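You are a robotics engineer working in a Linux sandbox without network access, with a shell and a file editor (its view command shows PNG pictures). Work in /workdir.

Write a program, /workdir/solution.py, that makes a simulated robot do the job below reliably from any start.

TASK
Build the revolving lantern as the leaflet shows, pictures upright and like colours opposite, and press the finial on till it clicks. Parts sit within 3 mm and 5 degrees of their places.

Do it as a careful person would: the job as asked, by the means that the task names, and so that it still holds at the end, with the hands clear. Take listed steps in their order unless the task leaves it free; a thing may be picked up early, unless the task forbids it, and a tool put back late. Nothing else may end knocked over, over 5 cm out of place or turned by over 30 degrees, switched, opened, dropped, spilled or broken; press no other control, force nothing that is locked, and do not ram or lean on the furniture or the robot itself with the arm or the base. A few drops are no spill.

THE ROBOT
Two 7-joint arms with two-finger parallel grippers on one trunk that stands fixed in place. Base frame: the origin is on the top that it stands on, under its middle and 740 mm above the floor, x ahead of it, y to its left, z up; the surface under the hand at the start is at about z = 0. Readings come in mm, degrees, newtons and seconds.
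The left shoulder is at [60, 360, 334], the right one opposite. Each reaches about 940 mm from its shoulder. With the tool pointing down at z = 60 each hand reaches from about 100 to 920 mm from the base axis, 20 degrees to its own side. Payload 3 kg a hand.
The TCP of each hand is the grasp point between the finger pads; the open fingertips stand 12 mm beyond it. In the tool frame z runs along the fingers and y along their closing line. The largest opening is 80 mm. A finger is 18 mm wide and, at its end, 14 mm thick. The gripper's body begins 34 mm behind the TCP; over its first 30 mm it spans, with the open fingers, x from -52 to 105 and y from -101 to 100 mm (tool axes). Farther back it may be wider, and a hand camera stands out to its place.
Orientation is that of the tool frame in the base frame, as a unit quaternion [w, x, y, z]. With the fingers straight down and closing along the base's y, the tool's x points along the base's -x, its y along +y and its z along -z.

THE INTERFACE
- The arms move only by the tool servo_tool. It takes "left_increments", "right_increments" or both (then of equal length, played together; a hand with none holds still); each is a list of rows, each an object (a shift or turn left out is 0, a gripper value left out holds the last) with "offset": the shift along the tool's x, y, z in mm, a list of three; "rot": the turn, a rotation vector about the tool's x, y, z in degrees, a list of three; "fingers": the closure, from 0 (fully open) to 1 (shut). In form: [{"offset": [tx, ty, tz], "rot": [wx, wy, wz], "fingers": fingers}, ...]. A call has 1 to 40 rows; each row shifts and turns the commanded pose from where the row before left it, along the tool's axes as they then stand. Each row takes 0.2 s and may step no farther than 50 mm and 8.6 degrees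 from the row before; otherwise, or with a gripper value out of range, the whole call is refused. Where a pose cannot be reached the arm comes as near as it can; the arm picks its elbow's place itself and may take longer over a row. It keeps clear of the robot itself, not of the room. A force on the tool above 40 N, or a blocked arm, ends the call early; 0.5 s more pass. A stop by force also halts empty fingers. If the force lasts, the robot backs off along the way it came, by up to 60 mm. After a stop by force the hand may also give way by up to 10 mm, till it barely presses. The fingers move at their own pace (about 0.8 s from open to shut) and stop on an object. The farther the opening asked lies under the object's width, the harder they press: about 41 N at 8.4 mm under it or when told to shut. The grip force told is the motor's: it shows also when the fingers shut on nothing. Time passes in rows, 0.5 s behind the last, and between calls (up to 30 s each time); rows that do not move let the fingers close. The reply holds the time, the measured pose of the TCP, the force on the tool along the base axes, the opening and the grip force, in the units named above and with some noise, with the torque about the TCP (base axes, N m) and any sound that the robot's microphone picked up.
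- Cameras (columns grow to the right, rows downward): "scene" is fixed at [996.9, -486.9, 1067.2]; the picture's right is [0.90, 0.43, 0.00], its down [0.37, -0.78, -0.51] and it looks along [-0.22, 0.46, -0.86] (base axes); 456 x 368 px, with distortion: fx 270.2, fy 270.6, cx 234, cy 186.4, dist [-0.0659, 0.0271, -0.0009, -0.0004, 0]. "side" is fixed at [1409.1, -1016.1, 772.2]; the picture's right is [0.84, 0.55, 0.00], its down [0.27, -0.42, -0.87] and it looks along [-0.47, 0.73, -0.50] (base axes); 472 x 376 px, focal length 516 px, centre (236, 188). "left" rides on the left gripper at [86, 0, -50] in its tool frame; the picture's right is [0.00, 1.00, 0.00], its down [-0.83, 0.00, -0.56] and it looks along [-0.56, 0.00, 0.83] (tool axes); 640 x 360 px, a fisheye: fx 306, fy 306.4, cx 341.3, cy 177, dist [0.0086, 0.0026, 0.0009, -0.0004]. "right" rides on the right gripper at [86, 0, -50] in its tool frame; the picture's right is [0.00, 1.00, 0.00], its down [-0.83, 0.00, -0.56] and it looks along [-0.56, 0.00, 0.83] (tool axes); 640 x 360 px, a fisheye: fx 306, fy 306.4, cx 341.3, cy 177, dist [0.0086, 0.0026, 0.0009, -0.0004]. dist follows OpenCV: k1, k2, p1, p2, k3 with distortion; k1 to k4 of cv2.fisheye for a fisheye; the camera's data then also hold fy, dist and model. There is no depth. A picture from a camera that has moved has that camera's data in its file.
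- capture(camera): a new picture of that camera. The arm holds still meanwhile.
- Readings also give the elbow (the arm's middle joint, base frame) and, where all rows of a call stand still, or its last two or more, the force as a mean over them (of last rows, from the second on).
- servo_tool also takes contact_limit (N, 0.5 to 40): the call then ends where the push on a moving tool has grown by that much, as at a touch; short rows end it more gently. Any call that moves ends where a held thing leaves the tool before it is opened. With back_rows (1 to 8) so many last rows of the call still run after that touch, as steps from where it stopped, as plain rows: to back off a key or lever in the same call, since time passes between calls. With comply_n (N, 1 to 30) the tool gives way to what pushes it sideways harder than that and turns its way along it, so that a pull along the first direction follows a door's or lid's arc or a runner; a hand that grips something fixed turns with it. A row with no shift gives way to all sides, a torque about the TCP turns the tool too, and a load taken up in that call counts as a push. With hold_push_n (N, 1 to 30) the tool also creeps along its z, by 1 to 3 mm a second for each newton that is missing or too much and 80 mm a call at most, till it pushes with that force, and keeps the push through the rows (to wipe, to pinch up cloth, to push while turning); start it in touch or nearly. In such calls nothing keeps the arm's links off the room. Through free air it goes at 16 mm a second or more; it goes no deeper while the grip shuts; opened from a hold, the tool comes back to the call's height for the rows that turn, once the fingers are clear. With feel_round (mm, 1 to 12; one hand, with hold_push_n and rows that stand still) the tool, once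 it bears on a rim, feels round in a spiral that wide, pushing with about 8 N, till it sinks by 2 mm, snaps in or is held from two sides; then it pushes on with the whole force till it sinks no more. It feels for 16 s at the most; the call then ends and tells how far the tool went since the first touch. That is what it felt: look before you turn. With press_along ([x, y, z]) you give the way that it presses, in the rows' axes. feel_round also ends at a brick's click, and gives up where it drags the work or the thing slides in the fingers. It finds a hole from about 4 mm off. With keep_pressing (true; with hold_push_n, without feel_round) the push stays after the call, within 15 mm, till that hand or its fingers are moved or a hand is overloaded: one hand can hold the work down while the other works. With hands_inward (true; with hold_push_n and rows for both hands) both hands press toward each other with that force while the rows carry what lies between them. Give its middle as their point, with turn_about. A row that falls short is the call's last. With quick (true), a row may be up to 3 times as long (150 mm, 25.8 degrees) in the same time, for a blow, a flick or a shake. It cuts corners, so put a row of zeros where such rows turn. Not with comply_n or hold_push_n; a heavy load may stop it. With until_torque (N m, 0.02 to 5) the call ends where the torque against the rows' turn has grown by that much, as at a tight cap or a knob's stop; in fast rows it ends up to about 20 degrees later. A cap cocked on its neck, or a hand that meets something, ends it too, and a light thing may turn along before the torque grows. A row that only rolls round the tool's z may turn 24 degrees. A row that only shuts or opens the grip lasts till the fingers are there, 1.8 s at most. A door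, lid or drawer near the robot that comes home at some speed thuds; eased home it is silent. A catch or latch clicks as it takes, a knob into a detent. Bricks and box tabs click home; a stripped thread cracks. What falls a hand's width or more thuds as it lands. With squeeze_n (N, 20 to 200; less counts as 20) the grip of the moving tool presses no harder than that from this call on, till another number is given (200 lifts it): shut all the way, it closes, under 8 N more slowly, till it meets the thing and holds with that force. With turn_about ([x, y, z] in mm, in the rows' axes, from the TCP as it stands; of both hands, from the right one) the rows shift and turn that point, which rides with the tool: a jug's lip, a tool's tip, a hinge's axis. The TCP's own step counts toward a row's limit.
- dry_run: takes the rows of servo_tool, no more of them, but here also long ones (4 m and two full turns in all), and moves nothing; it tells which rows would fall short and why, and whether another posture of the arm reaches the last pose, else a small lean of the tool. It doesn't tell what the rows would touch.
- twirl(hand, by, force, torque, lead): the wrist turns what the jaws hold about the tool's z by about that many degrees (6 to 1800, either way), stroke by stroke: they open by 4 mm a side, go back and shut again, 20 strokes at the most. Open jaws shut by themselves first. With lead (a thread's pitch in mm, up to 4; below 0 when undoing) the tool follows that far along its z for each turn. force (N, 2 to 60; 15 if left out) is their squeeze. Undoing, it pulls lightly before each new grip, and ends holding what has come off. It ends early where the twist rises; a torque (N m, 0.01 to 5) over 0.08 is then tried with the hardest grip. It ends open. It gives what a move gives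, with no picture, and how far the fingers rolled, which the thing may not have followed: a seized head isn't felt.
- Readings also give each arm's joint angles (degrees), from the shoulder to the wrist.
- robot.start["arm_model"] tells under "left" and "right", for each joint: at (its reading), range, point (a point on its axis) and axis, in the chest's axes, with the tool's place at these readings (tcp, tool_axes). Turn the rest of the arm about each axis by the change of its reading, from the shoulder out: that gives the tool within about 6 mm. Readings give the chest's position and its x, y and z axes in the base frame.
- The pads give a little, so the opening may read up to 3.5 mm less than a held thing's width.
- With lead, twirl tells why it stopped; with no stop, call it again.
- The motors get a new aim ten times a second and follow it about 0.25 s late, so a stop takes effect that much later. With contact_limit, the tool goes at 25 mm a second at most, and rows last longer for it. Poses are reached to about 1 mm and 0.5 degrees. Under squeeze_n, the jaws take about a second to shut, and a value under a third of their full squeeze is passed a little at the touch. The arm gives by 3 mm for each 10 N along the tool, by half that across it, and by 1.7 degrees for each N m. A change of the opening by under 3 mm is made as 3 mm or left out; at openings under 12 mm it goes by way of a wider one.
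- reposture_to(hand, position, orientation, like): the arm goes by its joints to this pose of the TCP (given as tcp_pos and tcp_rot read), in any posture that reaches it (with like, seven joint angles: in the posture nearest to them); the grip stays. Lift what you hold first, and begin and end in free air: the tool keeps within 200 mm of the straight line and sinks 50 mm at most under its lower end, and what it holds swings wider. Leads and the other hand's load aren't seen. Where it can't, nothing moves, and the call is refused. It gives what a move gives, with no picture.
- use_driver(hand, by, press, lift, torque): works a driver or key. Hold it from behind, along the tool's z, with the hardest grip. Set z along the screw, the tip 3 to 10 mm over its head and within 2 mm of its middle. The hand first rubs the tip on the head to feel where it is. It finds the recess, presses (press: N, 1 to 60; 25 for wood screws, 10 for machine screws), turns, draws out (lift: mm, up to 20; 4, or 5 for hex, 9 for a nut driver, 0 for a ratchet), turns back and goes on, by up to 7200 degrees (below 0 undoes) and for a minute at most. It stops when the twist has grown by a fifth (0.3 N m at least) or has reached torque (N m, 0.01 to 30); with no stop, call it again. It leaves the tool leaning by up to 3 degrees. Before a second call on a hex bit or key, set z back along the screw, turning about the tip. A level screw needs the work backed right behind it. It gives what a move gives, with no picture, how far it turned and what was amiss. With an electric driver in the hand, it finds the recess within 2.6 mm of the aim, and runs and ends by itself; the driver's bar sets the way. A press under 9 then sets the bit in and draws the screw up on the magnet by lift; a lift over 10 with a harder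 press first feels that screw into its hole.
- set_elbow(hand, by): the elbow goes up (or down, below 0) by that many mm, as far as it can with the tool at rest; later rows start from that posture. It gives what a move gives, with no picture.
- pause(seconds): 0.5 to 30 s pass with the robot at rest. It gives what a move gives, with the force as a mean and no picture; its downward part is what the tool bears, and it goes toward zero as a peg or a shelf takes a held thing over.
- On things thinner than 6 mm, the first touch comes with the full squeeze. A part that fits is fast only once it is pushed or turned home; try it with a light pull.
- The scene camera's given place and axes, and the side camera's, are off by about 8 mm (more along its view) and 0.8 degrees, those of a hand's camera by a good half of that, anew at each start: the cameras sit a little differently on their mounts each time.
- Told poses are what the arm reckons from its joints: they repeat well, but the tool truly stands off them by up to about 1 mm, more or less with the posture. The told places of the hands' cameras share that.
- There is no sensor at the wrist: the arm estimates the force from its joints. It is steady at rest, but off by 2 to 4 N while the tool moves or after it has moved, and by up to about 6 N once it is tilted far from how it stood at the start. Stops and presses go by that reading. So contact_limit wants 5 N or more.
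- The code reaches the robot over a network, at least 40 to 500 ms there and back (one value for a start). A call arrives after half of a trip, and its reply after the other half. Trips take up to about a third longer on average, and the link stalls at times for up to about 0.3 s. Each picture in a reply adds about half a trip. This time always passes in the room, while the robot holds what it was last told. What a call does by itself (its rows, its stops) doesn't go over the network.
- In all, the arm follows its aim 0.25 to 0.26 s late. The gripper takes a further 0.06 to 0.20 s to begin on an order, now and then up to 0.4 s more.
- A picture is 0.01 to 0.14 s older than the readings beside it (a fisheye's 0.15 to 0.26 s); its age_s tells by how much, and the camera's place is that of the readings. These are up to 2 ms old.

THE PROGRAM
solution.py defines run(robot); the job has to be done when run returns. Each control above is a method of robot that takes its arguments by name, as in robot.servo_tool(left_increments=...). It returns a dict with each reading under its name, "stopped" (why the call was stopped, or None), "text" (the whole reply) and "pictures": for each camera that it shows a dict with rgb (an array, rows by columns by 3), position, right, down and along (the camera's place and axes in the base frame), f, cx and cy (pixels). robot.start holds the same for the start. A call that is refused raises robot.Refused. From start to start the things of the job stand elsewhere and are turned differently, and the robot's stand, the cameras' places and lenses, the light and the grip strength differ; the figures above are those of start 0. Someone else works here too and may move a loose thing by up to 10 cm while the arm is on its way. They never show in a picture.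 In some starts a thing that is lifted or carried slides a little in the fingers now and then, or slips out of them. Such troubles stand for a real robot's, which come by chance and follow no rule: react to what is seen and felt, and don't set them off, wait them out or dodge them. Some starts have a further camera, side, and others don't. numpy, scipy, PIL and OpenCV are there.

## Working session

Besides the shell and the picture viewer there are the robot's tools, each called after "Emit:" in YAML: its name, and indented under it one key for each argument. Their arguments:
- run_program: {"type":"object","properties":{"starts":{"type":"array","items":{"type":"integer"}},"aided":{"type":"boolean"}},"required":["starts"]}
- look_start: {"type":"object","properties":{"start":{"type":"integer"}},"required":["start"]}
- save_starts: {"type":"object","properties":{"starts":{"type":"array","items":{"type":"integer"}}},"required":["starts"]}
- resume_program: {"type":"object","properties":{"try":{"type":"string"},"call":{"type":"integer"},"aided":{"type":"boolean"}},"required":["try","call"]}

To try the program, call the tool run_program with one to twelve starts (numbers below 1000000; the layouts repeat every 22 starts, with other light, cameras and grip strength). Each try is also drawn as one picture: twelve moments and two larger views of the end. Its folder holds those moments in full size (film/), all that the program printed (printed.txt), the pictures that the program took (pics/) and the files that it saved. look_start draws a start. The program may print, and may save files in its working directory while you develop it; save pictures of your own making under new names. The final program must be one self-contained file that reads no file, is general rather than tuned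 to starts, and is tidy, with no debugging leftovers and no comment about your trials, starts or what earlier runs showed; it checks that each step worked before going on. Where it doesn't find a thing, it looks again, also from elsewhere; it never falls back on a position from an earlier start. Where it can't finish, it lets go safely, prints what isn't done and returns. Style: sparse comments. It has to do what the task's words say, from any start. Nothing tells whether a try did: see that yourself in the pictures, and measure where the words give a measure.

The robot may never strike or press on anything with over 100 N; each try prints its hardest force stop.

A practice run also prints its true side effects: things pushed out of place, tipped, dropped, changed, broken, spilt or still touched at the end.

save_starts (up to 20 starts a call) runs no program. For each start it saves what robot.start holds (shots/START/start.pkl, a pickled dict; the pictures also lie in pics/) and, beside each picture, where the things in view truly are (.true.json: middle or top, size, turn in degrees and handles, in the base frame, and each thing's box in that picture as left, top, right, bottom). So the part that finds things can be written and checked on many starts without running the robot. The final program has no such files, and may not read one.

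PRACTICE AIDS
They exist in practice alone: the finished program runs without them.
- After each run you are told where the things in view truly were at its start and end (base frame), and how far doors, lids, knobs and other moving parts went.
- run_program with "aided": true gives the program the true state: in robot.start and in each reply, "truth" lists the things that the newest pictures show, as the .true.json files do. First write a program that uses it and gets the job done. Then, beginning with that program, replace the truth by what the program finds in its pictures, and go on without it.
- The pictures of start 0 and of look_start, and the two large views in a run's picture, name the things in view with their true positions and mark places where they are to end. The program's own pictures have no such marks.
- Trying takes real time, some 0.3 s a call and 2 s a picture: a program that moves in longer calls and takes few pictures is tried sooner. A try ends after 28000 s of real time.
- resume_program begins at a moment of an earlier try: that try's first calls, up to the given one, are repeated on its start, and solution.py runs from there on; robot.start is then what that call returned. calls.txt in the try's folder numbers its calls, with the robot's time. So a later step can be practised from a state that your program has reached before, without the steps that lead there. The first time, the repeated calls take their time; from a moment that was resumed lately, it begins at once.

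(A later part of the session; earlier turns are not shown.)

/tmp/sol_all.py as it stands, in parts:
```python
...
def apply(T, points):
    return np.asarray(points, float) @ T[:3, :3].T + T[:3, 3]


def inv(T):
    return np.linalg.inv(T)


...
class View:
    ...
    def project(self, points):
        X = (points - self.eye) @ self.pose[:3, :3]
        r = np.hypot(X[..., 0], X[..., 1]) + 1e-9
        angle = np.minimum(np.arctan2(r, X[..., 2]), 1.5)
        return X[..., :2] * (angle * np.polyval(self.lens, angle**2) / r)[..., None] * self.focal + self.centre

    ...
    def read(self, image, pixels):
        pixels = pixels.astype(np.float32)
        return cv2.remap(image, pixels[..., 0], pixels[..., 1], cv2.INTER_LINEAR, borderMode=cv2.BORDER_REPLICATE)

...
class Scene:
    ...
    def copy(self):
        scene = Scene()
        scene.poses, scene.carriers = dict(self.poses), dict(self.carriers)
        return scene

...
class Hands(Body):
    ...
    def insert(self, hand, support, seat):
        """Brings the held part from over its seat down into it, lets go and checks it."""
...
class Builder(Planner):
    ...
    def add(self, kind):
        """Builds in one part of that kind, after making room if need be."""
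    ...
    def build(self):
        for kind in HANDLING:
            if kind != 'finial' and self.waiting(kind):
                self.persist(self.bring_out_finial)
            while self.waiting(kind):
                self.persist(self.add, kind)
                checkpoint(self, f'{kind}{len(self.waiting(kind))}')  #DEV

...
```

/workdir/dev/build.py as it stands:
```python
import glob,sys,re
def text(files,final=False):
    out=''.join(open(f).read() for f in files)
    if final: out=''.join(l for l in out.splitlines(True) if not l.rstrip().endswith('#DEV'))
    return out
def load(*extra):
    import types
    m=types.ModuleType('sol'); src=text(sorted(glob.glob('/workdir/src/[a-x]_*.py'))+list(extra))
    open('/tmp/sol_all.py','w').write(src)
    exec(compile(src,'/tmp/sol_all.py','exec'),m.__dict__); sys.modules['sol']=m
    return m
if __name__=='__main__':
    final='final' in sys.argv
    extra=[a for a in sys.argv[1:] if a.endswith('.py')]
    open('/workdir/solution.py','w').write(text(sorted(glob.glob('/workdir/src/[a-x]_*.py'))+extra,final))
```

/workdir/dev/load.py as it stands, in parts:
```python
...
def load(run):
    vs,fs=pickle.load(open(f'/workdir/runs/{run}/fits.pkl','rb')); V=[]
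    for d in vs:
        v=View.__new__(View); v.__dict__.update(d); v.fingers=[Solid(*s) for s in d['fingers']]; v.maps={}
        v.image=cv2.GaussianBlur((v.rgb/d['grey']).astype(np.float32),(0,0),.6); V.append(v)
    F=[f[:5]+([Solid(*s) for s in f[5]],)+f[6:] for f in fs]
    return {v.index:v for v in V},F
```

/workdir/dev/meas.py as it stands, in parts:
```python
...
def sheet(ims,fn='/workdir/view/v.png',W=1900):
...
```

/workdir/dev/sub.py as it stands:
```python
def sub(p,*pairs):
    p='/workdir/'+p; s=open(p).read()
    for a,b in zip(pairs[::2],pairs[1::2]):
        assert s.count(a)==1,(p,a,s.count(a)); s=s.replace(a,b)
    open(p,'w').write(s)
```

```bash
cd /workdir && cat src/k_builder.py src/l_run.py
```

```text
# ---------------------------------------------------------------- choosing what to do

Reach = namedtuple('Reach', 'scores grips starts')
Plan = namedtuple('Plan', 'score grasp seat start')
GOOD = .1
STAND_PLAY = 41.


def merit(plans):
    return np.prod([plan.score + .01 for plan in plans])


def outlook(grips):
    """Upright grips on the middle are best; a camera that leans over the fingers sees less of what they hold."""
    lean = grips[:, 0, 2]
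    sight = np.exp(-(lean / np.where(lean > 0, .6, 1.1))**2 - (grips[:, 0, 3] / 50)**2)
    return .3 + .7 * sight / sight.max()


def slides(balls, shift, others, room):
    """Whether balls can be moved by shift while they keep that much room, or as much as they have now."""
    path = balls + np.linspace(0, 1, int(np.linalg.norm(shift) / 8) + 2)[:, None, None] * np.r_[shift, 0]
    gaps = clearances(others, path, 20).min(1)
    return gaps.min() > min(room, gaps[0] - .5)


class Planner(Hands):
    def __init__(self, robot):
        super().__init__(robot)
        self.homes, self.yellow = {}, set()
        self.unlucky = []

    def parts(self, kind):
        return sorted(name for name in self.scene.poses if kind_of(name) == kind)

    def waiting(self, kind):
        return [name for name in self.parts(kind) if self.scene.carriers.get(name) != 'base']

    def finished(self):
        """The scene as it will be when only the finial is left."""
        scene = self.scene.copy()
        for kind, h in list(HANDLING.items())[:-1]:
            scene.poses.update(zip(self.parts(kind), level(scene.poses[h.support]) @ np.array(h.seats)))
        return scene

    def reach(self, hand, kind, poses, ways, solids, grips=None):
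        """For a part at each pose and each grip: the score, the grip turned as is best, and the joints to start in."""
        h = HANDLING[kind]
        turned = turns(h.turns) @ h.grips[:, None] if grips is None else grips[:, None]
        tools = np.asarray(poses)[:, None, None] @ turned
        shape = tools.shape[:3]
        ways = [np.broadcast_to(np.reshape(way, (-1, 1, 1, 3)), shape + (3,)).reshape(-1, 3) for way in ways]
        scores, starts = rate(self.arms[hand], tools.reshape(-1, 4, 4), ways, h.opening, solids, self.joints(hand))
        for side, q in self.unlucky:
            scores *= 1 - .7 * (side == hand) * np.exp(-dot(starts - q, starts - q) / .3)
        at = (*np.indices(shape[:2]), scores.reshape(shape).argmax(2))
        return Reach(scores.reshape(shape)[at], turned[at[1:]], starts.reshape(shape + (7,))[at])

    def seatings(self, kind, scene):
        h = HANDLING[kind]
        seats = level(scene.poses[h.support]) @ np.array(h.seats)
        return [self.reach(hand, kind, seats, [(h.entry + 30) * UP], self.obstacles(scene=scene)) for hand in HANDS]

    def plans(self, name, poses, scene, seatings, but=()):
        """The best plan for a part from each of the poses to each of its seats."""
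        kind = kind_of(name)
        picks = [self.reach(hand, kind, poses, [HOVER * UP], self.obstacles([name, *but], scene)) for hand in HANDS]
        scores = np.stack([pick.scores[:, None] * place.scores for pick, place in zip(picks, seatings)], 2)
        scores *= outlook(HANDLING[kind].grips)

        def best(i, seat):
            a, k = np.unravel_index(scores[i, seat].argmax(), scores.shape[2:])
            grasp = Grasp(HANDS[a], name, picks[a].grips[i, k], picks[a].starts[i, k])
            return Plan(scores[i, seat, a, k], grasp, seat, seatings[a].starts[seat, k])

        return [[best(i, seat) for seat in range(scores.shape[1])] for i in range(len(poses))]

    def prospects(self, name, poses, scene):
        plans = self.plans(name, poses, scene, self.seatings(kind_of(name), scene))
        return np.array([row[0].score for row in plans])

    def assign(self, kind, scene, seatings, but=()):
        """Shares the free seats out among the waiting parts of a kind, with like colours opposite."""
        h, names = HANDLING[kind], self.waiting(kind)
        seats = (scene.poses[h.support] @ np.array(h.seats))[:, :3, 3]
        taken = {name: np.linalg.norm(seats - scene.poses[name][:3, 3], axis=1).argmin()
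                 for name in self.parts(kind) if name not in names}
        table = [self.plans(name, [scene.poses[name]], scene, seatings, but)[0] for name in names]
        orders = itertools.permutations(set(range(len(seats))) - set(taken.values()))
        if kind == 'panel':
            orders = [order for order in orders if len({(seat + (name in self.yellow)) % 2 for name, seat in
                                                        [*taken.items(), *zip(names, order)]}) == 1]
        return max(([row[seat] for row, seat in zip(table, order)] for order in orders), key=merit)

    def most_urgent(self, kind, plans):
        """The hardest of the good plans goes first, unless it gets easier once other parts are out of its way."""
        if max(plan.score for plan in plans) < GOOD:
            return max(plans, key=lambda plan: plan.score)
        alone = self.assign(kind, self.scene, self.seatings(kind, self.scene), self.waiting(kind))
        return min([(a.score**3 / plan.score**2, plan) for a, plan in zip(alone, plans) if plan.score >= GOOD],
                   key=lambda option: option[0])[1]

    def shifts(self, whole, kind):
        """What it would do for the parts of a kind to slide a stand or the base this way or that."""
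        scene, movers = self.scene, [whole] + self.scene.riders(whole)
        T, seatings = scene.poses[whole], self.seatings(kind, scene)
        empty = [stand for stand in SEATS if not scene.riders(stand)]
        balls = cover([s for name in movers for s in solids_of(name, scene.poses[name])])
        # A panel would slide along its slot.
        steps = grid([0], range(-80, 81, 8), [0]) if whole == 'panel stand' else grid(*[range(-72, 73, 18)] * 2, [0])
        for shift in steps @ T[:3, :3].T:
            if (np.linalg.norm((T - self.homes[whole])[:2, 3] + shift[:2]) < STAND_PLAY
                    and slides(balls, shift, scene.solids(movers + empty) + self.clutter, 4)):
                trial = scene.copy()
                trial.move(whole, moved(T, shift))
                plans = self.assign(kind, trial, self.seatings(kind, trial) if whole == 'base' else seatings)
                bump = 1 if slides(balls, shift, scene.solids(movers), 4) else .2
                yield merit(plans) * bump * np.exp(-np.linalg.norm(shift) / 100), whole, shift

    def handle(self, whole, shift):
        """The best grasp on a part by which to drag what it stands in, with its score."""
        kind, riders = 'panel' if whole == 'panel stand' else 'post', self.scene.riders(whole)
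        h, best = HANDLING[kind], (0, None)
        every = (turns(h.turns)[:, None] @ h.grips).reshape(-1, 4, 4)
        for hand, name in itertools.product(HANDS, set(self.parts(kind)) & set(riders)):
            at, ways = [self.scene.poses[name]], [HOVER * UP, shift, shift + HOVER * UP]
            free = self.reach(hand, kind, at, ways[:1], self.obstacles([name]), every)
            pull = self.reach(hand, kind, at, ways, self.obstacles([whole] + riders), every)
            scores = np.minimum(free.scores, pull.scores)[0] * np.tile(outlook(h.grips), h.turns)
            k = scores.argmax()
            if scores[k] > best[0]:
                best = scores[k], Grasp(hand, name, every[k], pull.starts[0, k])
        return best

    def holds_on_finial(self, poses, scene):
        """For each hand, the ways to take the lying finial from any side; best is across it."""
        across = .3 + .7 * np.cos(np.radians(LYING_SIDES[:, 0]))**2
        found = [self.reach(hand, 'finial', poses, [HOVER * UP], self.obstacles(['finial'], scene), LYING_GRIPS)
                 for hand in HANDS]
        return [(reach, reach.scores * across) for reach in found]

    def finial_in_reach(self, poses, scene):
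        return np.max([reach.scores.max(1) for reach, _ in self.holds_on_finial(poses, scene)], 0)

    def strokes(self, name, worth):
        """Pushes that take a part to a better place: what each is worth, where the post starts, and its way."""
        T, others, found = self.scene.poses[name], self.scene.solids([name]) + self.clutter, []
        balls = cover(solids_of(name, T))
        middle = balls[0, :3] if name == 'finial' else T[:3, 3]
        for heading in range(0, 360, 15):
            along = pose(yaw=heading)[:3, 0]
            back = ((middle - balls[:, :3]) @ along + balls[:, 3]).max() + 13
            start = pose(*(middle - back * along)[:2], 2.5, heading)
            post = cover(solids_of('post', start))
            for length in (20, 35, 55, 80, 110):
                shift, way = length * along, (length + 5) * along
                if not (middle[0] + shift[0] < max(middle[0], 880) and clearances(others, post).min() > 4
                        and slides(balls, shift, others, 8) and slides(post, way, others, 4)):
                    break
                found.append((moved(T, shift), np.exp(-length / 100), start, way))
        if not found:
            raise Failed(f'the {name} is hemmed in')
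        ends, shortness, starts, ways = (np.array(x) for x in zip(*found))
        values = worth(ends)
        return values * (values > GOOD) * shortness, starts, ways

    def sweeps(self, hand, strokes):
        values, starts, ways = strokes
        reach = self.reach(hand, 'post', starts, [HOVER * UP, ways, ways + HOVER * UP], self.obstacles())
        return reach._replace(scores=reach.scores * values[:, None])


# ---------------------------------------------------------------- building

class Builder(Planner):
    def drag(self, kind, plans):
        """Slides a stand or the base a little, by a part in it, so that more parts of the kind can be built in."""
        options = [option for whole in (kind + ' stand', 'base') for option in self.shifts(whole, kind)]
        for value, whole, shift in sorted(options, key=lambda option: -option[0]):
            if value < 2 * merit(plans):
                break
            score, grasp = self.handle(whole, shift)
            if score > GOOD:
                log('DRAG', whole, grasp.name, grasp.hand, shift.round(), round(value, 3), round(merit(plans), 3), round(score, 2))  #DEV
                self.grasp(grasp)
                before = self.tool(grasp.hand)
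                self.nudge(grasp.hand, shift, 20, contact_limit=10)
                self.scene.move(whole, moved(self.scene.poses[whole], (self.tool(grasp.hand) - before)[:3, 3]))
                self.fingers(grasp.hand, HANDLING[kind_of(grasp.name)].opening)
                self.nudge(grasp.hand, HOVER * UP, 60)
                self.locate(grasp.hand, grasp.name)
                return True
        return False

    def rake(self, name, worth):
        """Pushes a low part that the hands cannot get at, with a post, to a place of more worth."""
        posts = [post for post in self.parts('post') if len(self.waiting('panel')) == 4]
        strokes, options = self.strokes(name, worth), [(0, None, None)]
        for hand in HANDS:
            sweeps = self.sweeps(hand, strokes).scores.max(0)
            for post in posts:
                pick = self.reach(hand, 'post', [self.scene.poses[post]], [HOVER * UP], self.obstacles([post]))
                scores = sweeps * pick.scores[0] * outlook(HANDLING['post'].grips)
                k = scores.argmax()
                options.append((scores[k], k, Grasp(hand, post, pick.grips[0, k], pick.starts[0, k])))
        score, k, grasp = max(options, key=lambda option: option[0])
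        log('RAKE', name, score, grasp and grasp[:2], k)  #DEV
        if score < .01:
            return False
        hand = grasp.hand
        self.pick(grasp)
        for _ in range(4):
            sweeps = self.sweeps(hand, strokes)
            i = sweeps.scores[:, k].argmax()
            if not sweeps.scores[i, k]:
                break
            start = strokes[1][i] @ sweeps.grips[i, k]
            log('STROKE', strokes[0][i], sweeps.scores[i, k], strokes[1][i][:3, 3], strokes[2][i])  #DEV
            self.travel(hand, sweeps.starts[i, k])
            self.glide(hand, start, 25, contact_limit=6)
            self.nudge(hand, strokes[2][i], 15, contact_limit=8)
            self.nudge(hand, -3 * unit(strokes[2][i]), 15)
            self.nudge(hand, HOVER * UP, 60)
            self.scene.move(name, moved(self.scene.poses[name], strokes[2][i] - 5 * unit(strokes[2][i])))
            self.seek(name, hand)
            if worth([self.scene.poses[name]])[0] > GOOD:
                break
            strokes = self.strokes(name, worth)
        self.put_back(hand)
        return True

    def carry_finial(self):
        """Lays the finial down where and how it can be taken for the last step."""
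        T, finished = self.scene.poses['finial'], self.finished()
        taken = self.scene.solids(['finial']) + self.clutter + solids_of('frame', self.homes['frame'])
        spots = grid(range(550, 851, 30), range(-450, 451, 30), [10], [0])
        spots = spots[clearances(taken, spots) > 48]
        poses = np.array([pose(x, y) @ turn @ FINIAL_REST for x, y, _, _ in spots for turn in turns(ROUND)])
        values = self.prospects('finial', poses, finished).reshape(len(spots), ROUND)
        values = np.prod([np.roll(values, k, 1) for k in (-1, 0, 1)], 0).ravel()**(1 / 3)
        # Failing that, it goes where the other hand can take it over.
        shared = [self.reach(hand, 'finial', poses, [HOVER * UP], self.obstacles(['finial'], finished),
                             np.array([lying_grip(0, 0), lying_grip(180, 0)])).scores.max(1) for hand in HANDS]
        values = np.maximum(values, .3 * np.min(shared, 0) + .002)
        options = [(0, None, None, None)]
        for hand, (pick, scores) in zip(HANDS, self.holds_on_finial([T], self.scene)):
            ks = np.argsort(-scores[0])[:min(16, (scores > 0).sum())]
            if len(ks):
                put = self.reach(hand, 'finial', poses, [HOVER * UP], self.obstacles(['finial']), LYING_GRIPS[ks])
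                total = values[:, None] * put.scores * scores[0, ks]**2
                i, j = np.unravel_index(total.argmax(), total.shape)
                grasp = Grasp(hand, 'finial', LYING_GRIPS[ks[j]], pick.starts[0, ks[j]])
                options.append((total[i, j], grasp, poses[i], put.starts[i, j]))
                log('   carry option', hand, LYING_SIDES[ks[j]], scores[0, ks[j]], put.scores[i, j], values[i], poses[i][:2, 3], yaw_of(poses[i] @ inv(FINIAL_REST)))  #DEV
        score, grasp, spot, start = max(options, key=lambda option: option[0])
        if not score:
            return False
        self.pick(grasp)
        self.travel(grasp.hand, start)
        self.set_down(grasp.hand, spot)
        self.find_finial(grasp.hand)
        return True

    def find_finial(self, hand):
        """The finial may roll or turn as it is let go."""
        view, (x, y) = self.look(hand), self.scene.poses['finial'][:2, 3]
        maps = Maps([view], self.scene.solids(['finial']), (x - 70, x + 70), (y - 70, y + 70))
        if self.scene.find('finial', [view], maps) <= FOUND:
            raise Missing('finial')

    def bring_out_finial(self):
        """Fetches the finial early if it would be out of reach once the lantern stands."""
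        def in_reach(scene):
            return self.finial_in_reach([self.scene.poses['finial']], scene)[0] > 2 * GOOD

        if not in_reach(self.finished()):
            if not in_reach(self.scene):
                self.rake('finial', lambda poses: self.finial_in_reach(poses, self.scene) / 2)
            if in_reach(self.scene):
                self.carry_finial()

    def make_room(self, kind, plans):
        if kind in ('post', 'panel'):
            return self.drag(kind, plans)
        if kind == 'finial':
            return self.carry_finial()
        return kind in LOOSE and self.rake(kind, lambda poses: self.prospects(kind, poses, self.scene))

    def add(self, kind):
        """Builds in one part of that kind, after making room if need be."""
        for tries_left in (3, 2, 1, 0):
            plans = self.assign(kind, self.scene, self.seatings(kind, self.scene))
            log('PLANS', [(p.grasp.name, p.grasp.hand[0], p.seat, round(float(p.score), 2)) for p in plans])  #DEV
            if min(p.score for p in plans) > (GOOD if kind == 'light' else 2.5 * GOOD) or not tries_left or not self.make_room(kind, plans):
                break
        plan = self.most_urgent(kind, plans)
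        hand, h = plan.grasp.hand, HANDLING[kind]
        if not plan.score:
            raise Failed(f'the {kind} is out of reach')
        log('JOB', plan.grasp.name, hand, plan.seat, round(plan.score, 2), 'tilt', round(np.degrees(np.arcsin(-inv(plan.grasp.grip)[0, 2]))))  #DEV
        self.pick(plan.grasp)
        self.travel(hand, plan.start)
        self.insert(hand, h.support, h.seats[plan.seat])

    def recover(self, trouble):
        """Frees the hands, and looks for what went missing."""
        low = min(HANDS, key=lambda hand: self.tool(hand)[2, 3])
        if not self.loads[low]:
            self.fingers(low, min(self.gap(low) + 12, 80))
        self.nudge(low, np.clip(260 - self.tool(low)[2, 3], 0, 50) * UP, 40)
        if isinstance(trouble, Missing):
            self.seek(trouble.name, low)
            self.homes[trouble.name] = self.scene.poses[trouble.name]
        for hand in HANDS:
            if self.loads[hand]:
                self.put_back(hand)

    def persist(self, action, *arguments):
        trouble, self.unlucky = None, []
        for _ in range(6):
            try:
                if trouble:
                    self.recover(trouble)
                if action == self.add and not self.waiting(*arguments):
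                    return
                return action(*arguments)
            except Failed as failure:
                log('TROUBLE', failure)  #DEV
                trouble = failure
                self.unlucky += self.aims.items()
        raise trouble

    def begin(self):
        views = self.get_bearings()
        self.homes = dict(self.scene.poses)
        self.yellow = set(sorted(self.parts('panel'), key=lambda panel: self.scene.yellowness(panel, views))[2:])

    def build(self):
        for kind in HANDLING:
            if kind != 'finial' and self.waiting(kind):
                self.persist(self.bring_out_finial)
            while self.waiting(kind):
                self.persist(self.add, kind)
                checkpoint(self, f'{kind}{len(self.waiting(kind))}')  #DEV

    def withdraw(self):
        """Sets down what the hands still hold, and takes them out of the way."""
        for hand in HANDS:
            for action in (self.put_back, self.lower, self.park):
                try:
                    if self.loads[hand] or action == self.park:
                        action(hand)
                except Failed as failure:
                    print(failure)

    def lower(self, hand):
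        self.nudge(hand, -self.tool(hand)[2, 3] * UP, 25, contact_limit=6)
        self.release(hand, self.held(hand))


def run(robot):
    builder = Builder(robot)
    try:
        builder.begin()
        builder.build()
        print('The lantern is built.')
    except Failed as failure:
        left = [kind for kind in HANDLING if builder.waiting(kind) or not builder.parts(kind)]
        print(f'Not finished, since {failure}. Not built in: {", ".join(left)}.')
    finally:
        builder.withdraw()
```

```bash
cd /workdir && cat dev/hooks.py dev/x3.py dev/ev.sh dev/lg.sh dev/fv.py dev/res.py dev/load.py dev/cp.py dev/sub.py dev/mk.sh
```

```text
import pickle, time, traceback, base64, zlib
np.set_printoptions(precision=2, suppress=True, linewidth=200)
VIEWS, FITS, NCALL, LAST = [], [], [0], [0]
def log(*a): print(*a, file=open('log.txt', 'a'))
def v6(T): return np.r_[T[:3, 3], rotvec(T[:3, :3])]
_call = Body.call
KNOWN = set()
def call(self, control, **kw):
    r = _call(self, control, **kw); NCALL[0] += 1; LAST[0] = NCALL[0]
    h = kw.get('hand') or ('left' if 'left_increments' in kw else 'right' if 'right_increments' in kw else getattr(self, 'lasthand', 'right'))
    self.lasthand = h
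    o = {k: v for k, v in kw.items() if k not in ('hand', 'position', 'orientation', 'like', 'left_increments', 'right_increments', 'seconds')}
    extra = {k: v for k, v in self.state.items() if not k.startswith(('left_', 'right_', 'chest')) and 'joints allow' not in k and k not in ('time_s', 'text', 'stopped', 'pictures', 'truth', 'stops so far')}
    log(f"  [{NCALL[0]} {self.state['time_s']}] {control[:5]} {h[0]} {o or ''} p{self.tool(h)[:3,3]} F{self.force(h)} M{np.array(self.state[h+'_moment'])} g{self.gap(h)} {(r or '')[:75]} {('EXTRA ' + str(extra)) if extra else ''}")
    print(NCALL[0], self.state['text'], file=open('text.txt', 'a'))
    return r
Body.call = call
_look = Body.look
def look(self, hand, *a, **k):
    v = _look(self, hand, *a, **k); NCALL[0] += 1; v.index = len(VIEWS); VIEWS.append(v); log(f'  view {v.index} {hand}'); return v
Body.look = look
_fit = fit
def fit(views, shape, T, spread, others, pivot=None, *a, **k):
    kind = ([n for n, s in SHAPES.items() if s is shape] + ['lantern'])[0]
    X, share = _fit(views, shape, T, spread, others, pivot, *a, **k)
    if len(views) < 10 and all(hasattr(v, 'index') for v in views) and (kind != 'leaflet'):
        P = T if pivot is None else pivot
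        FITS.append(([v.index for v in views], kind, T, X, share, others, spread, pivot, [tuple(s) for s in shape]))
        log(f'  fit {len(FITS)-1} {kind} v{[v.index for v in views]} share {share:.2f} d{v6(inv(P) @ X @ inv(T) @ P)} at {X[:3,3]} yaw {yaw_of(X):.1f} lean {lean_of(X):.1f}')
    return X, share
def checkpoint(self, tag):
    d = {k: v for k, v in self.__dict__.items() if k not in ('robot', 'state', 'arms', 'scene')}
    d['loads'] = {h: l and tuple(l) for h, l in self.loads.items()}; d['clutter'] = [tuple(c) for c in self.clutter]
    pickle.dump((d, self.scene.__dict__, LAST[0]), open(f'cp_{tag}.pkl', 'wb')); log(f'== {tag} call {LAST[0]} t {self.state["time_s"]}')
def restore(self, blob):
    d, sc, NCALL[0] = pickle.loads(zlib.decompress(base64.b64decode(blob)))
    self.__dict__.update(d); self.scene.__dict__.update(sc); self.loads = {h: l and Load(*l) for h, l in d['loads'].items()}
    self.clutter = [Solid(*c) for c in self.clutter]
def dump():
    vs = [dict({k: x for k, x in v.__dict__.items() if k not in ('maps', 'image', 'fingers')}, fingers=[tuple(s) for s in v.fingers], grey=np.median((v.rgb / (v.image + 1e-6)).reshape(-1, 3)[::7], 0)) for v in VIEWS]
    fs = [f[:5] + ([tuple(s) for s in f[5]],) + f[6:] for f in FITS]
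    pickle.dump((vs, fs), open('fits.pkl', 'wb'))
_begin, _run = Builder.begin, run
def begin(self):
    if 'BLOB' in globals(): restore(self, BLOB)
    else:
        _begin(self); checkpoint(self, 'survey')
        log('SCENE', {n: (T[:3, 3].round(1).tolist(), round(yaw_of(T), 1)) for n, T in self.scene.poses.items()}, self.yellow)
Builder.begin = begin
def run(robot):
    try: _run(robot)
    except Exception:
        log(traceback.format_exc()); print('EXC', traceback.format_exc()[-300:])
    dump()
#!/bin/bash
# events of runs, compact
for r in "$@"; do echo "#### $r"; python - "$r" <<'PY'
import sys,re
out=[]
for i,l in enumerate(open(f'/workdir/runs/{sys.argv[1]}/log.txt'),1):
    w=l.split()
    if not w: continue
    if w[0]=='JOB': out.append(f'\n{i}:{w[1]} {w[2][0]}{w[3]} s{w[4]} t{w[6]}')
    elif w[0]=='SHORT': out.append(f'S{float(w[2]):.1f}')
    elif w[0]=='PUSHED': out.append(f'P{float(w[2]):.1f}')
    elif w[0] in('TROUBLE','DRAG','RAKE','STROKE','Traceback','NOTE'): out.append(f'<{i}:'+' '.join(w)[:75]+'>')
    elif w[0]=='carry': out.append(f'<{i}:carry>')
    elif 'EXTRA' in l: out.append(f'<{i}:'+l.split('EXTRA')[1].strip()[:60]+'>')
print(' '.join(out))
PY
done
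#!/bin/bash
# short log: no pauses/repos/plain servos
sed -n "${2:-1,\$}p" /workdir/runs/$1/log.txt | grep -v -E "\] (pause|repos)|^  view|servo .  p" | sed -e 's/the force on the tool changed.*//' -e "s/'contact_limit'/cl/" | cut -c1-190
import build,sys
build.load()
from load import *
from meas import sheet
def draw(v,kind,T,others,scale=3,pad=30,reach=3,full=False,raw=False):
    im=cv2.resize(v.rgb[:,:,::-1],None,fx=scale,fy=scale,interpolation=cv2.INTER_CUBIC)
    P,px,n,pa=visible_outline(v,placed(T,SHAPES[kind] if isinstance(kind,str) else [Solid(*s) for s in kind]),others)
    if len(P) and not raw:
        off,sure=trace(v,px,n,pa,reach)
        for p,o,s in zip(px,off,sure):
            c=(0,255,0) if s>.4 and abs(o)<1 else (0,255,255) if s>.4 else (255,0,255)
            cv2.circle(im,tuple(np.rint(((p+.5)*scale-.5)*4).astype(int)),4,c,-1,cv2.LINE_AA,2)
    if not full:
        if not len(P): px=v.project(T[:3,3])[None]
        a=np.maximum(px.min(0)-pad,0)*scale; b=(px.max(0)+pad)*scale
        im=im[int(a[1]):int(b[1]),int(a[0]):int(b[0])]
    return np.ascontiguousarray(im[::-1,::-1])
if __name__=='__main__':
    V,F=load(sys.argv[1]); ims=[]; scale=3
    for a in sys.argv[2:]:
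        if a[0]=='x': scale=float(a[1:]); continue
        if a[0]=='v': im=np.ascontiguousarray(cv2.resize(V[int(a[1:])].rgb[::-1,::-1,::-1],None,fx=scale,fy=scale,interpolation=cv2.INTER_CUBIC))
        else:
            f=F[int(a.rstrip('r'))]; im=draw(V[f[0][-1]],f[1] if f[1] in SHAPES else f[8],f[3],f[5],scale,raw=a[-1]=='r')
        cv2.putText(im,a,(3,14),0,.5,(255,0,0),2); ims.append(im)
    sheet(ims,W=1600)
# usage: res.py RUN TAG xfile [call]  -> solution.py that restores the checkpoint
import sys,pickle,zlib,base64,build,glob
run,tag,x=sys.argv[1:4]
d,sc,n=pickle.load(open(f'/workdir/runs/{run}/cp_{tag}.pkl','rb'))
if len(sys.argv)>4: n=int(sys.argv[4])
blob=base64.b64encode(zlib.compress(pickle.dumps((d,sc,n)))).decode()
open('/workdir/solution.py','w').write(build.text(sorted(glob.glob('/workdir/src/[a-x]_*.py'))+['/workdir/dev/hooks.py','/workdir/dev/'+x])+f'\nBLOB = {blob!r}\n')
print('try',run,'call',n)
import pickle,numpy as np,cv2
from sol import *
def load(run):
    vs,fs=pickle.load(open(f'/workdir/runs/{run}/fits.pkl','rb')); V=[]
    for d in vs:
        v=View.__new__(View); v.__dict__.update(d); v.fingers=[Solid(*s) for s in d['fingers']]; v.maps={}
        v.image=cv2.GaussianBlur((v.rgb/d['grey']).astype(np.float32),(0,0),.6); V.append(v)
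    F=[f[:5]+([Solid(*s) for s in f[5]],)+f[6:] for f in fs]
    return {v.index:v for v in V},F
import build,sys,pickle
if 'sol' not in sys.modules: build.load('/workdir/dev/hooks.py')
from sol import *
import sol
class R: pass
def body(run,tag):
    r=R(); r.start=pickle.load(open('/workdir/shots/5/start.pkl','rb')); b=Builder(r)
    d,sc,n=pickle.load(open(f'/workdir/runs/{run}/cp_{tag}.pkl','rb')); b.__dict__.update(d); b.scene.__dict__.update(sc)
    b.loads={h:l and Load(*l) for h,l in d['loads'].items()}; b.clutter=[Solid(*c) for c in b.clutter]
    return b
def sub(p,*pairs):
    p='/workdir/'+p; s=open(p).read()
    for a,b in zip(pairs[::2],pairs[1::2]):
        assert s.count(a)==1,(p,a,s.count(a)); s=s.replace(a,b)
    open(p,'w').write(s)
#!/bin/bash
export OMP_NUM_THREADS=1 OPENBLAS_NUM_THREADS=1; cd /workdir/dev; a=(); b=(); i=0
for s in "$@"; do if (( i++ % 2 )); then b+=($s); else a+=($s); fi; done
python mock.py ${a[@]} > /tmp/a.txt 2>&1 & sleep 2; python mock.py ${b[@]} > /tmp/b.txt 2>&1; wait; cat /tmp/a.txt /tmp/b.txt | sort -n -s
```

```bash
cd /workdir && python - <<'E'
import sys; sys.path.insert(0,'dev')
from sub import sub
sub('dev/hooks.py',"and 'joints allow' not in k and","and 'joints allow' not in k and not k.startswith('stopped') and")
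sub('dev/ev.sh',"elif 'EXTRA' in l:","elif 'EXTRA' in l and 'stopped in' not in l:")
E
dev/ev.sh 018_start1 018_start5 | cut -c1-260; dev/lg.sh 018_start1 570,625
```

```text
#### 018_start1

45:light r0 s0.89 t10 <58:NOTE witness 0.55 [ 0. 233.83 135. ]> S-0.0 
102:spindle r0 s0.79 t30 <118:NOTE witness 0.75 [ 0. 253.72 92.35]> <128:NOTE slid> S0.9 
162:drum l0 s0.88 t20 <176:NOTE witness 0.99 [-179.41 -179.41 92.35]> S1.2 <219:DRAG post stand post#0 left [18. -0. 0.] 0.379 0.003 0.81> 
238:post#1 l0 s0.93 t5 <253:NOTE witness 0.51 [-308.61 -82.69 116.29]> S0.2 
297:post#0 l2 s0.53 t-35 <316:NOTE witness 0.62 [-159.75 -276.69 116.29]> S0.9 
358:post#2 l1 s0.8 t0 <376:NOTE witness 0.61 [ -0. -319.5 116.29]> S0.1 
418:post#3 l3 s0.71 t-15 <434:NOTE witness 0.44 [ -0. -319.5 116.29]> S-0.0 <476:DRAG base post#2 left [-34. 22. 0.] 0.241 0.006 0.99> 
497:panel#0 l2 s0.35 t30 <514:NOTE witness 0.43 [-219.73 -126.86 92.35]> S-0.3 
557:panel#3 l1 s0.77 t-5 <577:NOTE witness 0.66 [ -82.69 -308.61 116.29]> S0.5 <618:TROUBLE the panel does not sit right> 
622:panel#3 r1 s0.78 t5 <637:NOTE witness 0.37 [-76.21 284.42 170. ]> <644:TROUBLE the base is not where it was> 
663:panel#3 l3 s0.83 t5 <670:TROUBLE the panel is not where it was> <716:TROUBLE the panel is nowhere to be seen> 
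720:panel#1 l3 s0.74 t15 <738:NOTE witness 0.29 [ -83.27 -310.78 269.97]> S-0.4 
781:panel#2 l0 s0.9 t0 <800:NOTE witness 0.39 [-276.69 -159.75 116.29]> S0.3 
844:panel#3 r1 s0.89 t0 <852:TROUBLE the panel is not where it was> <887:TROUBLE the panel is nowhere to be seen> 
891:panel#3 r1 s0.93 t0 <897:TROUBLE the panel is not where it was> <932:TROUBLE the panel is nowhere to be seen> 
936:panel#3 l1 s0.84 t-5 <943:TROUBLE the panel is not where it was> <979:TROUBLE the panel is nowhere to be seen>
#### 018_start5
<44:carry> <57:NOTE refused 3> 
70:light l0 s0.51 t-20 <87:NOTE witness 0.59 [ 65.67 -245.07 92.35]> S0.6 
129:spindle r0 s0.83 t30 <145:NOTE witness 0.67 [-253.72 0. 92.35]> S0.3 
190:drum l0 s0.67 t-10 <203:NOTE refused 3> <207:NOTE witness 0.74 [ 65.67 -245.07 92.35]> S1.6 P1.5 
260:post#2 l1 s0.91 t-5 <277:NOTE witness 0.5 [ 0. -319.5 116.29]> S0.8 
319:post#0 r3 s0.8 t30 <336:NOTE witness 0.37 [-225.56 130.23 218.55]> <365:NOTE slid> S0.7 
379:post#1 l2 s0.87 t-5 <397:NOTE witness 0.61 [ 0. -319.5 116.29]> S0.3 
439:post#3 l0 s0.92 t5 <455:NOTE witness 0.28 [-308.61 -82.69 116.29]> S0.8 
499:panel#3 l2 s0.6 t15 <519:NOTE witness 0.68 [ -0. -319.5 116.29]> <529:NOTE slid> <550:NOTE slid> S-4.7 <562:TROUBLE the panel does not sit right> 
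566:panel#0 l3 s0.75 t25 <584:NOTE witness 0.38 [-255. -147.22 170. ]> <603:NOTE slid> S0.8 
628:panel#3 r2 s0.75 t-5 <643:NOTE witness 0.37 [ 0. 321.74 269.97]> <653:NOTE slid> <674:NOTE slid> S0.0 
688:panel#2 l1 s0.94 t0 <706:NOTE witness 0.46 [-276.69 -159.75 116.29]> S1.1 
749:panel#1 l0 s0.91 t0 <769:NOTE witness 0.24 [ -76.21 -284.42 170. ]> S0.3 
812:frame r0 s0.95 t0 <829:NOTE witness 0.24 [126.86 219.73 92.35]> S0.3 
871:roof r0 s0.96 t0 <888:NOTE witness 0.26 [-308.61 82.69 116.29]> S0.2 
931:finial r0 s0.73 t70 <948:NOTE witness 0.27 [-179.41 179.41 92.35]> <957:TROUBLE the base is not where it was> <983:TROUBLE the base is nowhere to be seen> 
991:finial r0 s0.65 t70 <1003:NOTE refused 3> <1005:NOTE refused 2> <1009:NOTE witness 0.17 [126.86 219.73 92.35]> <1016:TROUBLE the base is not where it was> <1023:NOTE refused 3> <1046:TROUBLE the base is nowhere to be seen> 
1054:finial r0 s0.39 t65 <1068:NOTE witness 0.26 [ 65.67 245.07 92.35]> <1075:TROUBLE the base is not where it was> <1103:TROUBLE the base is nowhere to be seen>
  [331 414.9] servo l {cl: 8} p[742.2 389.3 108.4] F[-1.1  0.5  0.4] M[-0.12  0.09  0.03] g15.0  
NOTE witness 0.66 [ -82.69 -308.61  116.29]
  fit 190 lantern v[89] share 0.85 d[ 0.88  0.44 -0.49  0.01 -0.04 -0.12] at [736.31   6.97  -0.49] yaw 79.0 lean 0.0
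  fit 191 lantern v[89] share 0.84 d[ 0.87  0.45 -0.49  0.01 -0.05 -0.11] at [736.3    6.97  -0.49] yaw 79.0 lean 0.0
  fit 192 lantern v[90] share 0.80 d[ 1.6  -2.74  0.42  0.01  0.02  0.03] at [739.3    8.02  -0.07] yaw 79.1 lean 0.0
  fit 193 panel v[89, 90] share 0.77 d[-0.43  0.1   0.07  0.14  0.22 -0.42] at [726.7  -46.14 170.13] yaw -10.6 lean 0.4
  fit 194 panel v[89, 90] share 0.79 d[-0.56  0.09  0.06  0.12  0.33 -0.41] at [726.75 -46.17 170.13] yaw -10.6 lean 0.6
  fit 195 lantern v[91] share 0.86 d[-0.1   0.03  0.01 -0.03 -0.07 -0.11] at [736.26   6.88  -0.48] yaw 78.9 lean 0.1
  fit 196 lantern v[91] share 0.86 d[-0.04  0.01 -0.07 -0.06 -0.12 -0.13] at [736.29   6.94  -0.56] yaw 78.9 lean 0.1
  fit 197 lantern v[92] share 0.81 d[ 1.5  -2.95  0.51  0.02  0.02  0.03] at [739.43   7.79   0.04] yaw 78.9 lean 0.1
  fit 198 panel v[91, 92] share 0.75 d[-0.65  0.03  0.13  0.09  0.1  -0.38] at [726.07 -44.5  147.76] yaw -11.1 lean 0.3
  fit 199 panel v[91, 92] share 0.65 d[-0.88  0.01  0.11 -0.1   0.3  -0.33] at [726.13 -44.81 147.76] yaw -11.2 lean 0.3
  [347 441.1] servo l {cl: 6} p[728.8 -46.5 121.8] F[-0.9  1.   0.8] M[-0.17  0.13  0.07] g4.0  
  [348 442.4] servo l {cl: 6} p[728.7 -46.5 118.4] F[-0.4  0.6  0.9] M[-0.16  0.2   0.03] g4.0 stopped in row 3 (left hand): 
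  fit 200 lantern v[93] share 0.72 d[-0.82 -0.94  0.1  -0.01 -0.06  0.58] at [737.02   5.89  -0.37] yaw 79.5 lean 0.1
  fit 201 lantern v[93] share 0.64 d[-0.88 -1.05 -0.12  0.09  0.01  0.68] at [737.12   5.82  -0.6 ] yaw 79.6 lean 0.1
  fit 202 lantern v[94] share 0.90 d[ 1.31 -3.33  0.65  0.03  0.02  0.05] at [740.53   6.58   0.28] yaw 79.5 lean 0.0
  fit 203 panel v[93, 94] share 0.46 d[ 0.01 -0.23 -0.08 -0.03  0.01 -0.25] at [728.71 -46.55  18.12] yaw -11.4 lean 0.2
  fit 204 panel v[93, 94] share 0.53 d[ 0.86 -0.44 -2.73 -0.    0.62 -0.23] at [730.41 -46.62  20.84] yaw -11.4 lean 0.8
   SHORT panel#3 0.49429505718947553 [ 0.99 -0.13]
  fit 205 lantern v[95] share 0.83 d[ 0.4  -0.44  0.06  0.02 -0.1  -0.06] at [737.53   6.21  -0.32] yaw 79.4 lean 0.1
  fit 206 lantern v[95] share 0.83 d[ 0.48 -0.47  0.15  0.01 -0.16 -0.07] at [737.57   6.28  -0.22] yaw 79.4 lean 0.2
  fit 207 lantern v[96] share 0.84 d[ 1.07 -2.89  0.62  0.01  0.02  0.06] at [740.56   6.73   0.31] yaw 79.5 lean 0.1
  fit 208 panel v[95, 96] share 0.57 d[-0.   -0.25  0.02  0.06  0.   -0.56] at [727.76 -46.14  17.71] yaw -11.1 lean 0.1
  fit 209 panel v[95, 96] share 0.86 d[ 0.    0.28 -5.92  0.45 -0.26 -0.53] at [727.86 -45.62  11.76] yaw -11.1 lean 0.5
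TROUBLE the panel does not sit right
PLANS [('panel#1', 'l', 3, 0.84), ('panel#2', 'l', 0, 0.89), ('panel#3', 'r', 1, 0.78)]
JOB panel#3 right 1 0.78 tilt 5
```

```bash
cd /workdir/dev && python fv.py 018_start1 x2.5 208 209 209r 203 v95
```

```text
(no output)
```

View /workdir/view/v.png

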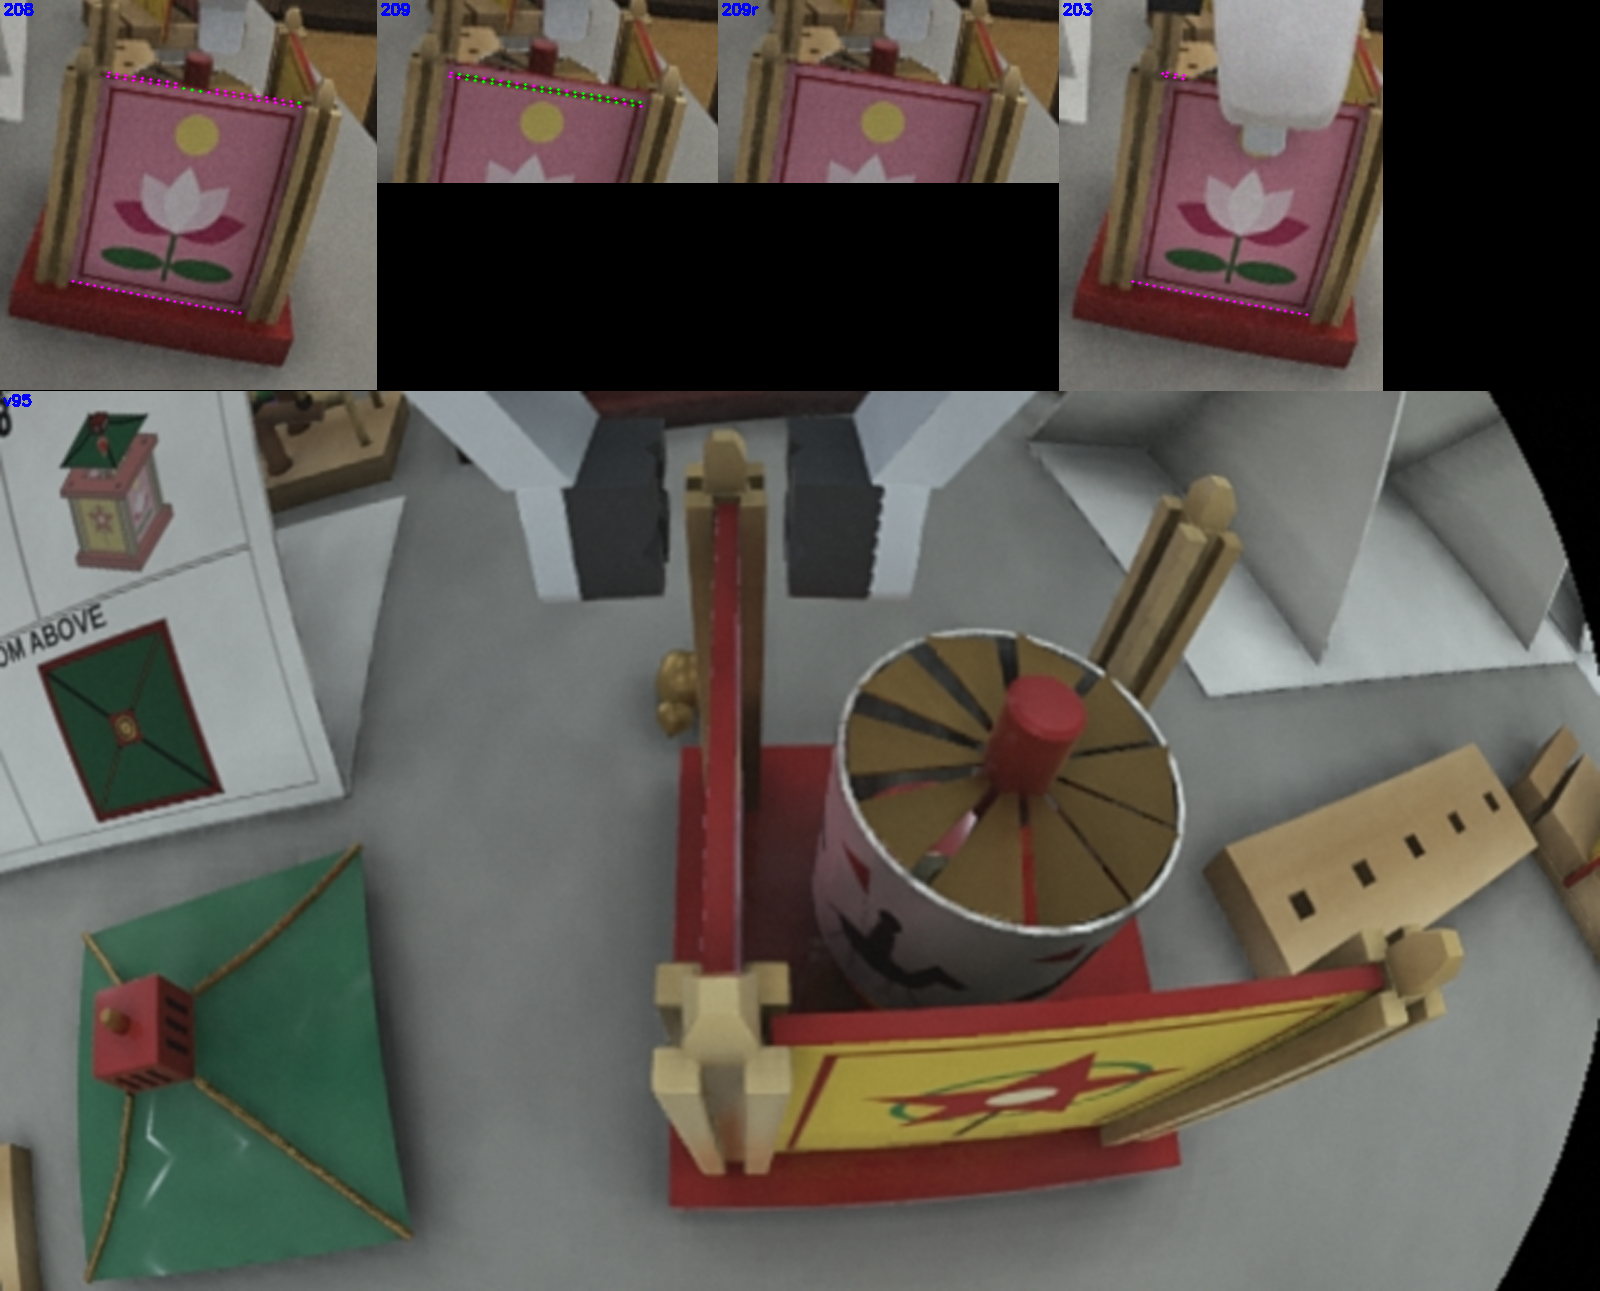

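```bash
cd /workdir/dev && cat > t8.py <<'E'
import build,sys
build.load()
from load import *
from meas import sheet
ims=[]
for run in ('018_start1','018_start5','018_start13'):
    V,F=load(run); seen=set()
    for i,f in enumerate(F):
        if f[1]=='panel' and len(f[0])==2 and f[2][2,3]>150 and f[0][-1] not in seen:
            v=V[f[0][-1]]; seen.add(f[0][-1]); T=f[2]
            s=np.sign(apply(inv(T),v.eye)[1])
            xs,zs=np.arange(-56,56,1/3),np.arange(118,-9,-1/3)
            P=np.stack(np.meshgrid(xs,[2*s],zs),-1)[0].transpose(1,0,2)
            im=v.read(v.rgb,v.project(apply(T,P.reshape(-1,3))).reshape(P.shape[:2]+(2,)))[:,:,::-1].copy()
            for x in (-48,48): im[::4,int((x+56)*3)]=255
            for z in (0,109): im[int((118-z)*3),::4]=255
            cv2.putText(im,f'{run[4:]} {i}',(3,14),0,.5,(255,0,0),2); ims.append(im)
sheet(ims[:8],W=1600)
E
python t8.py
```

```text
(no output)
```

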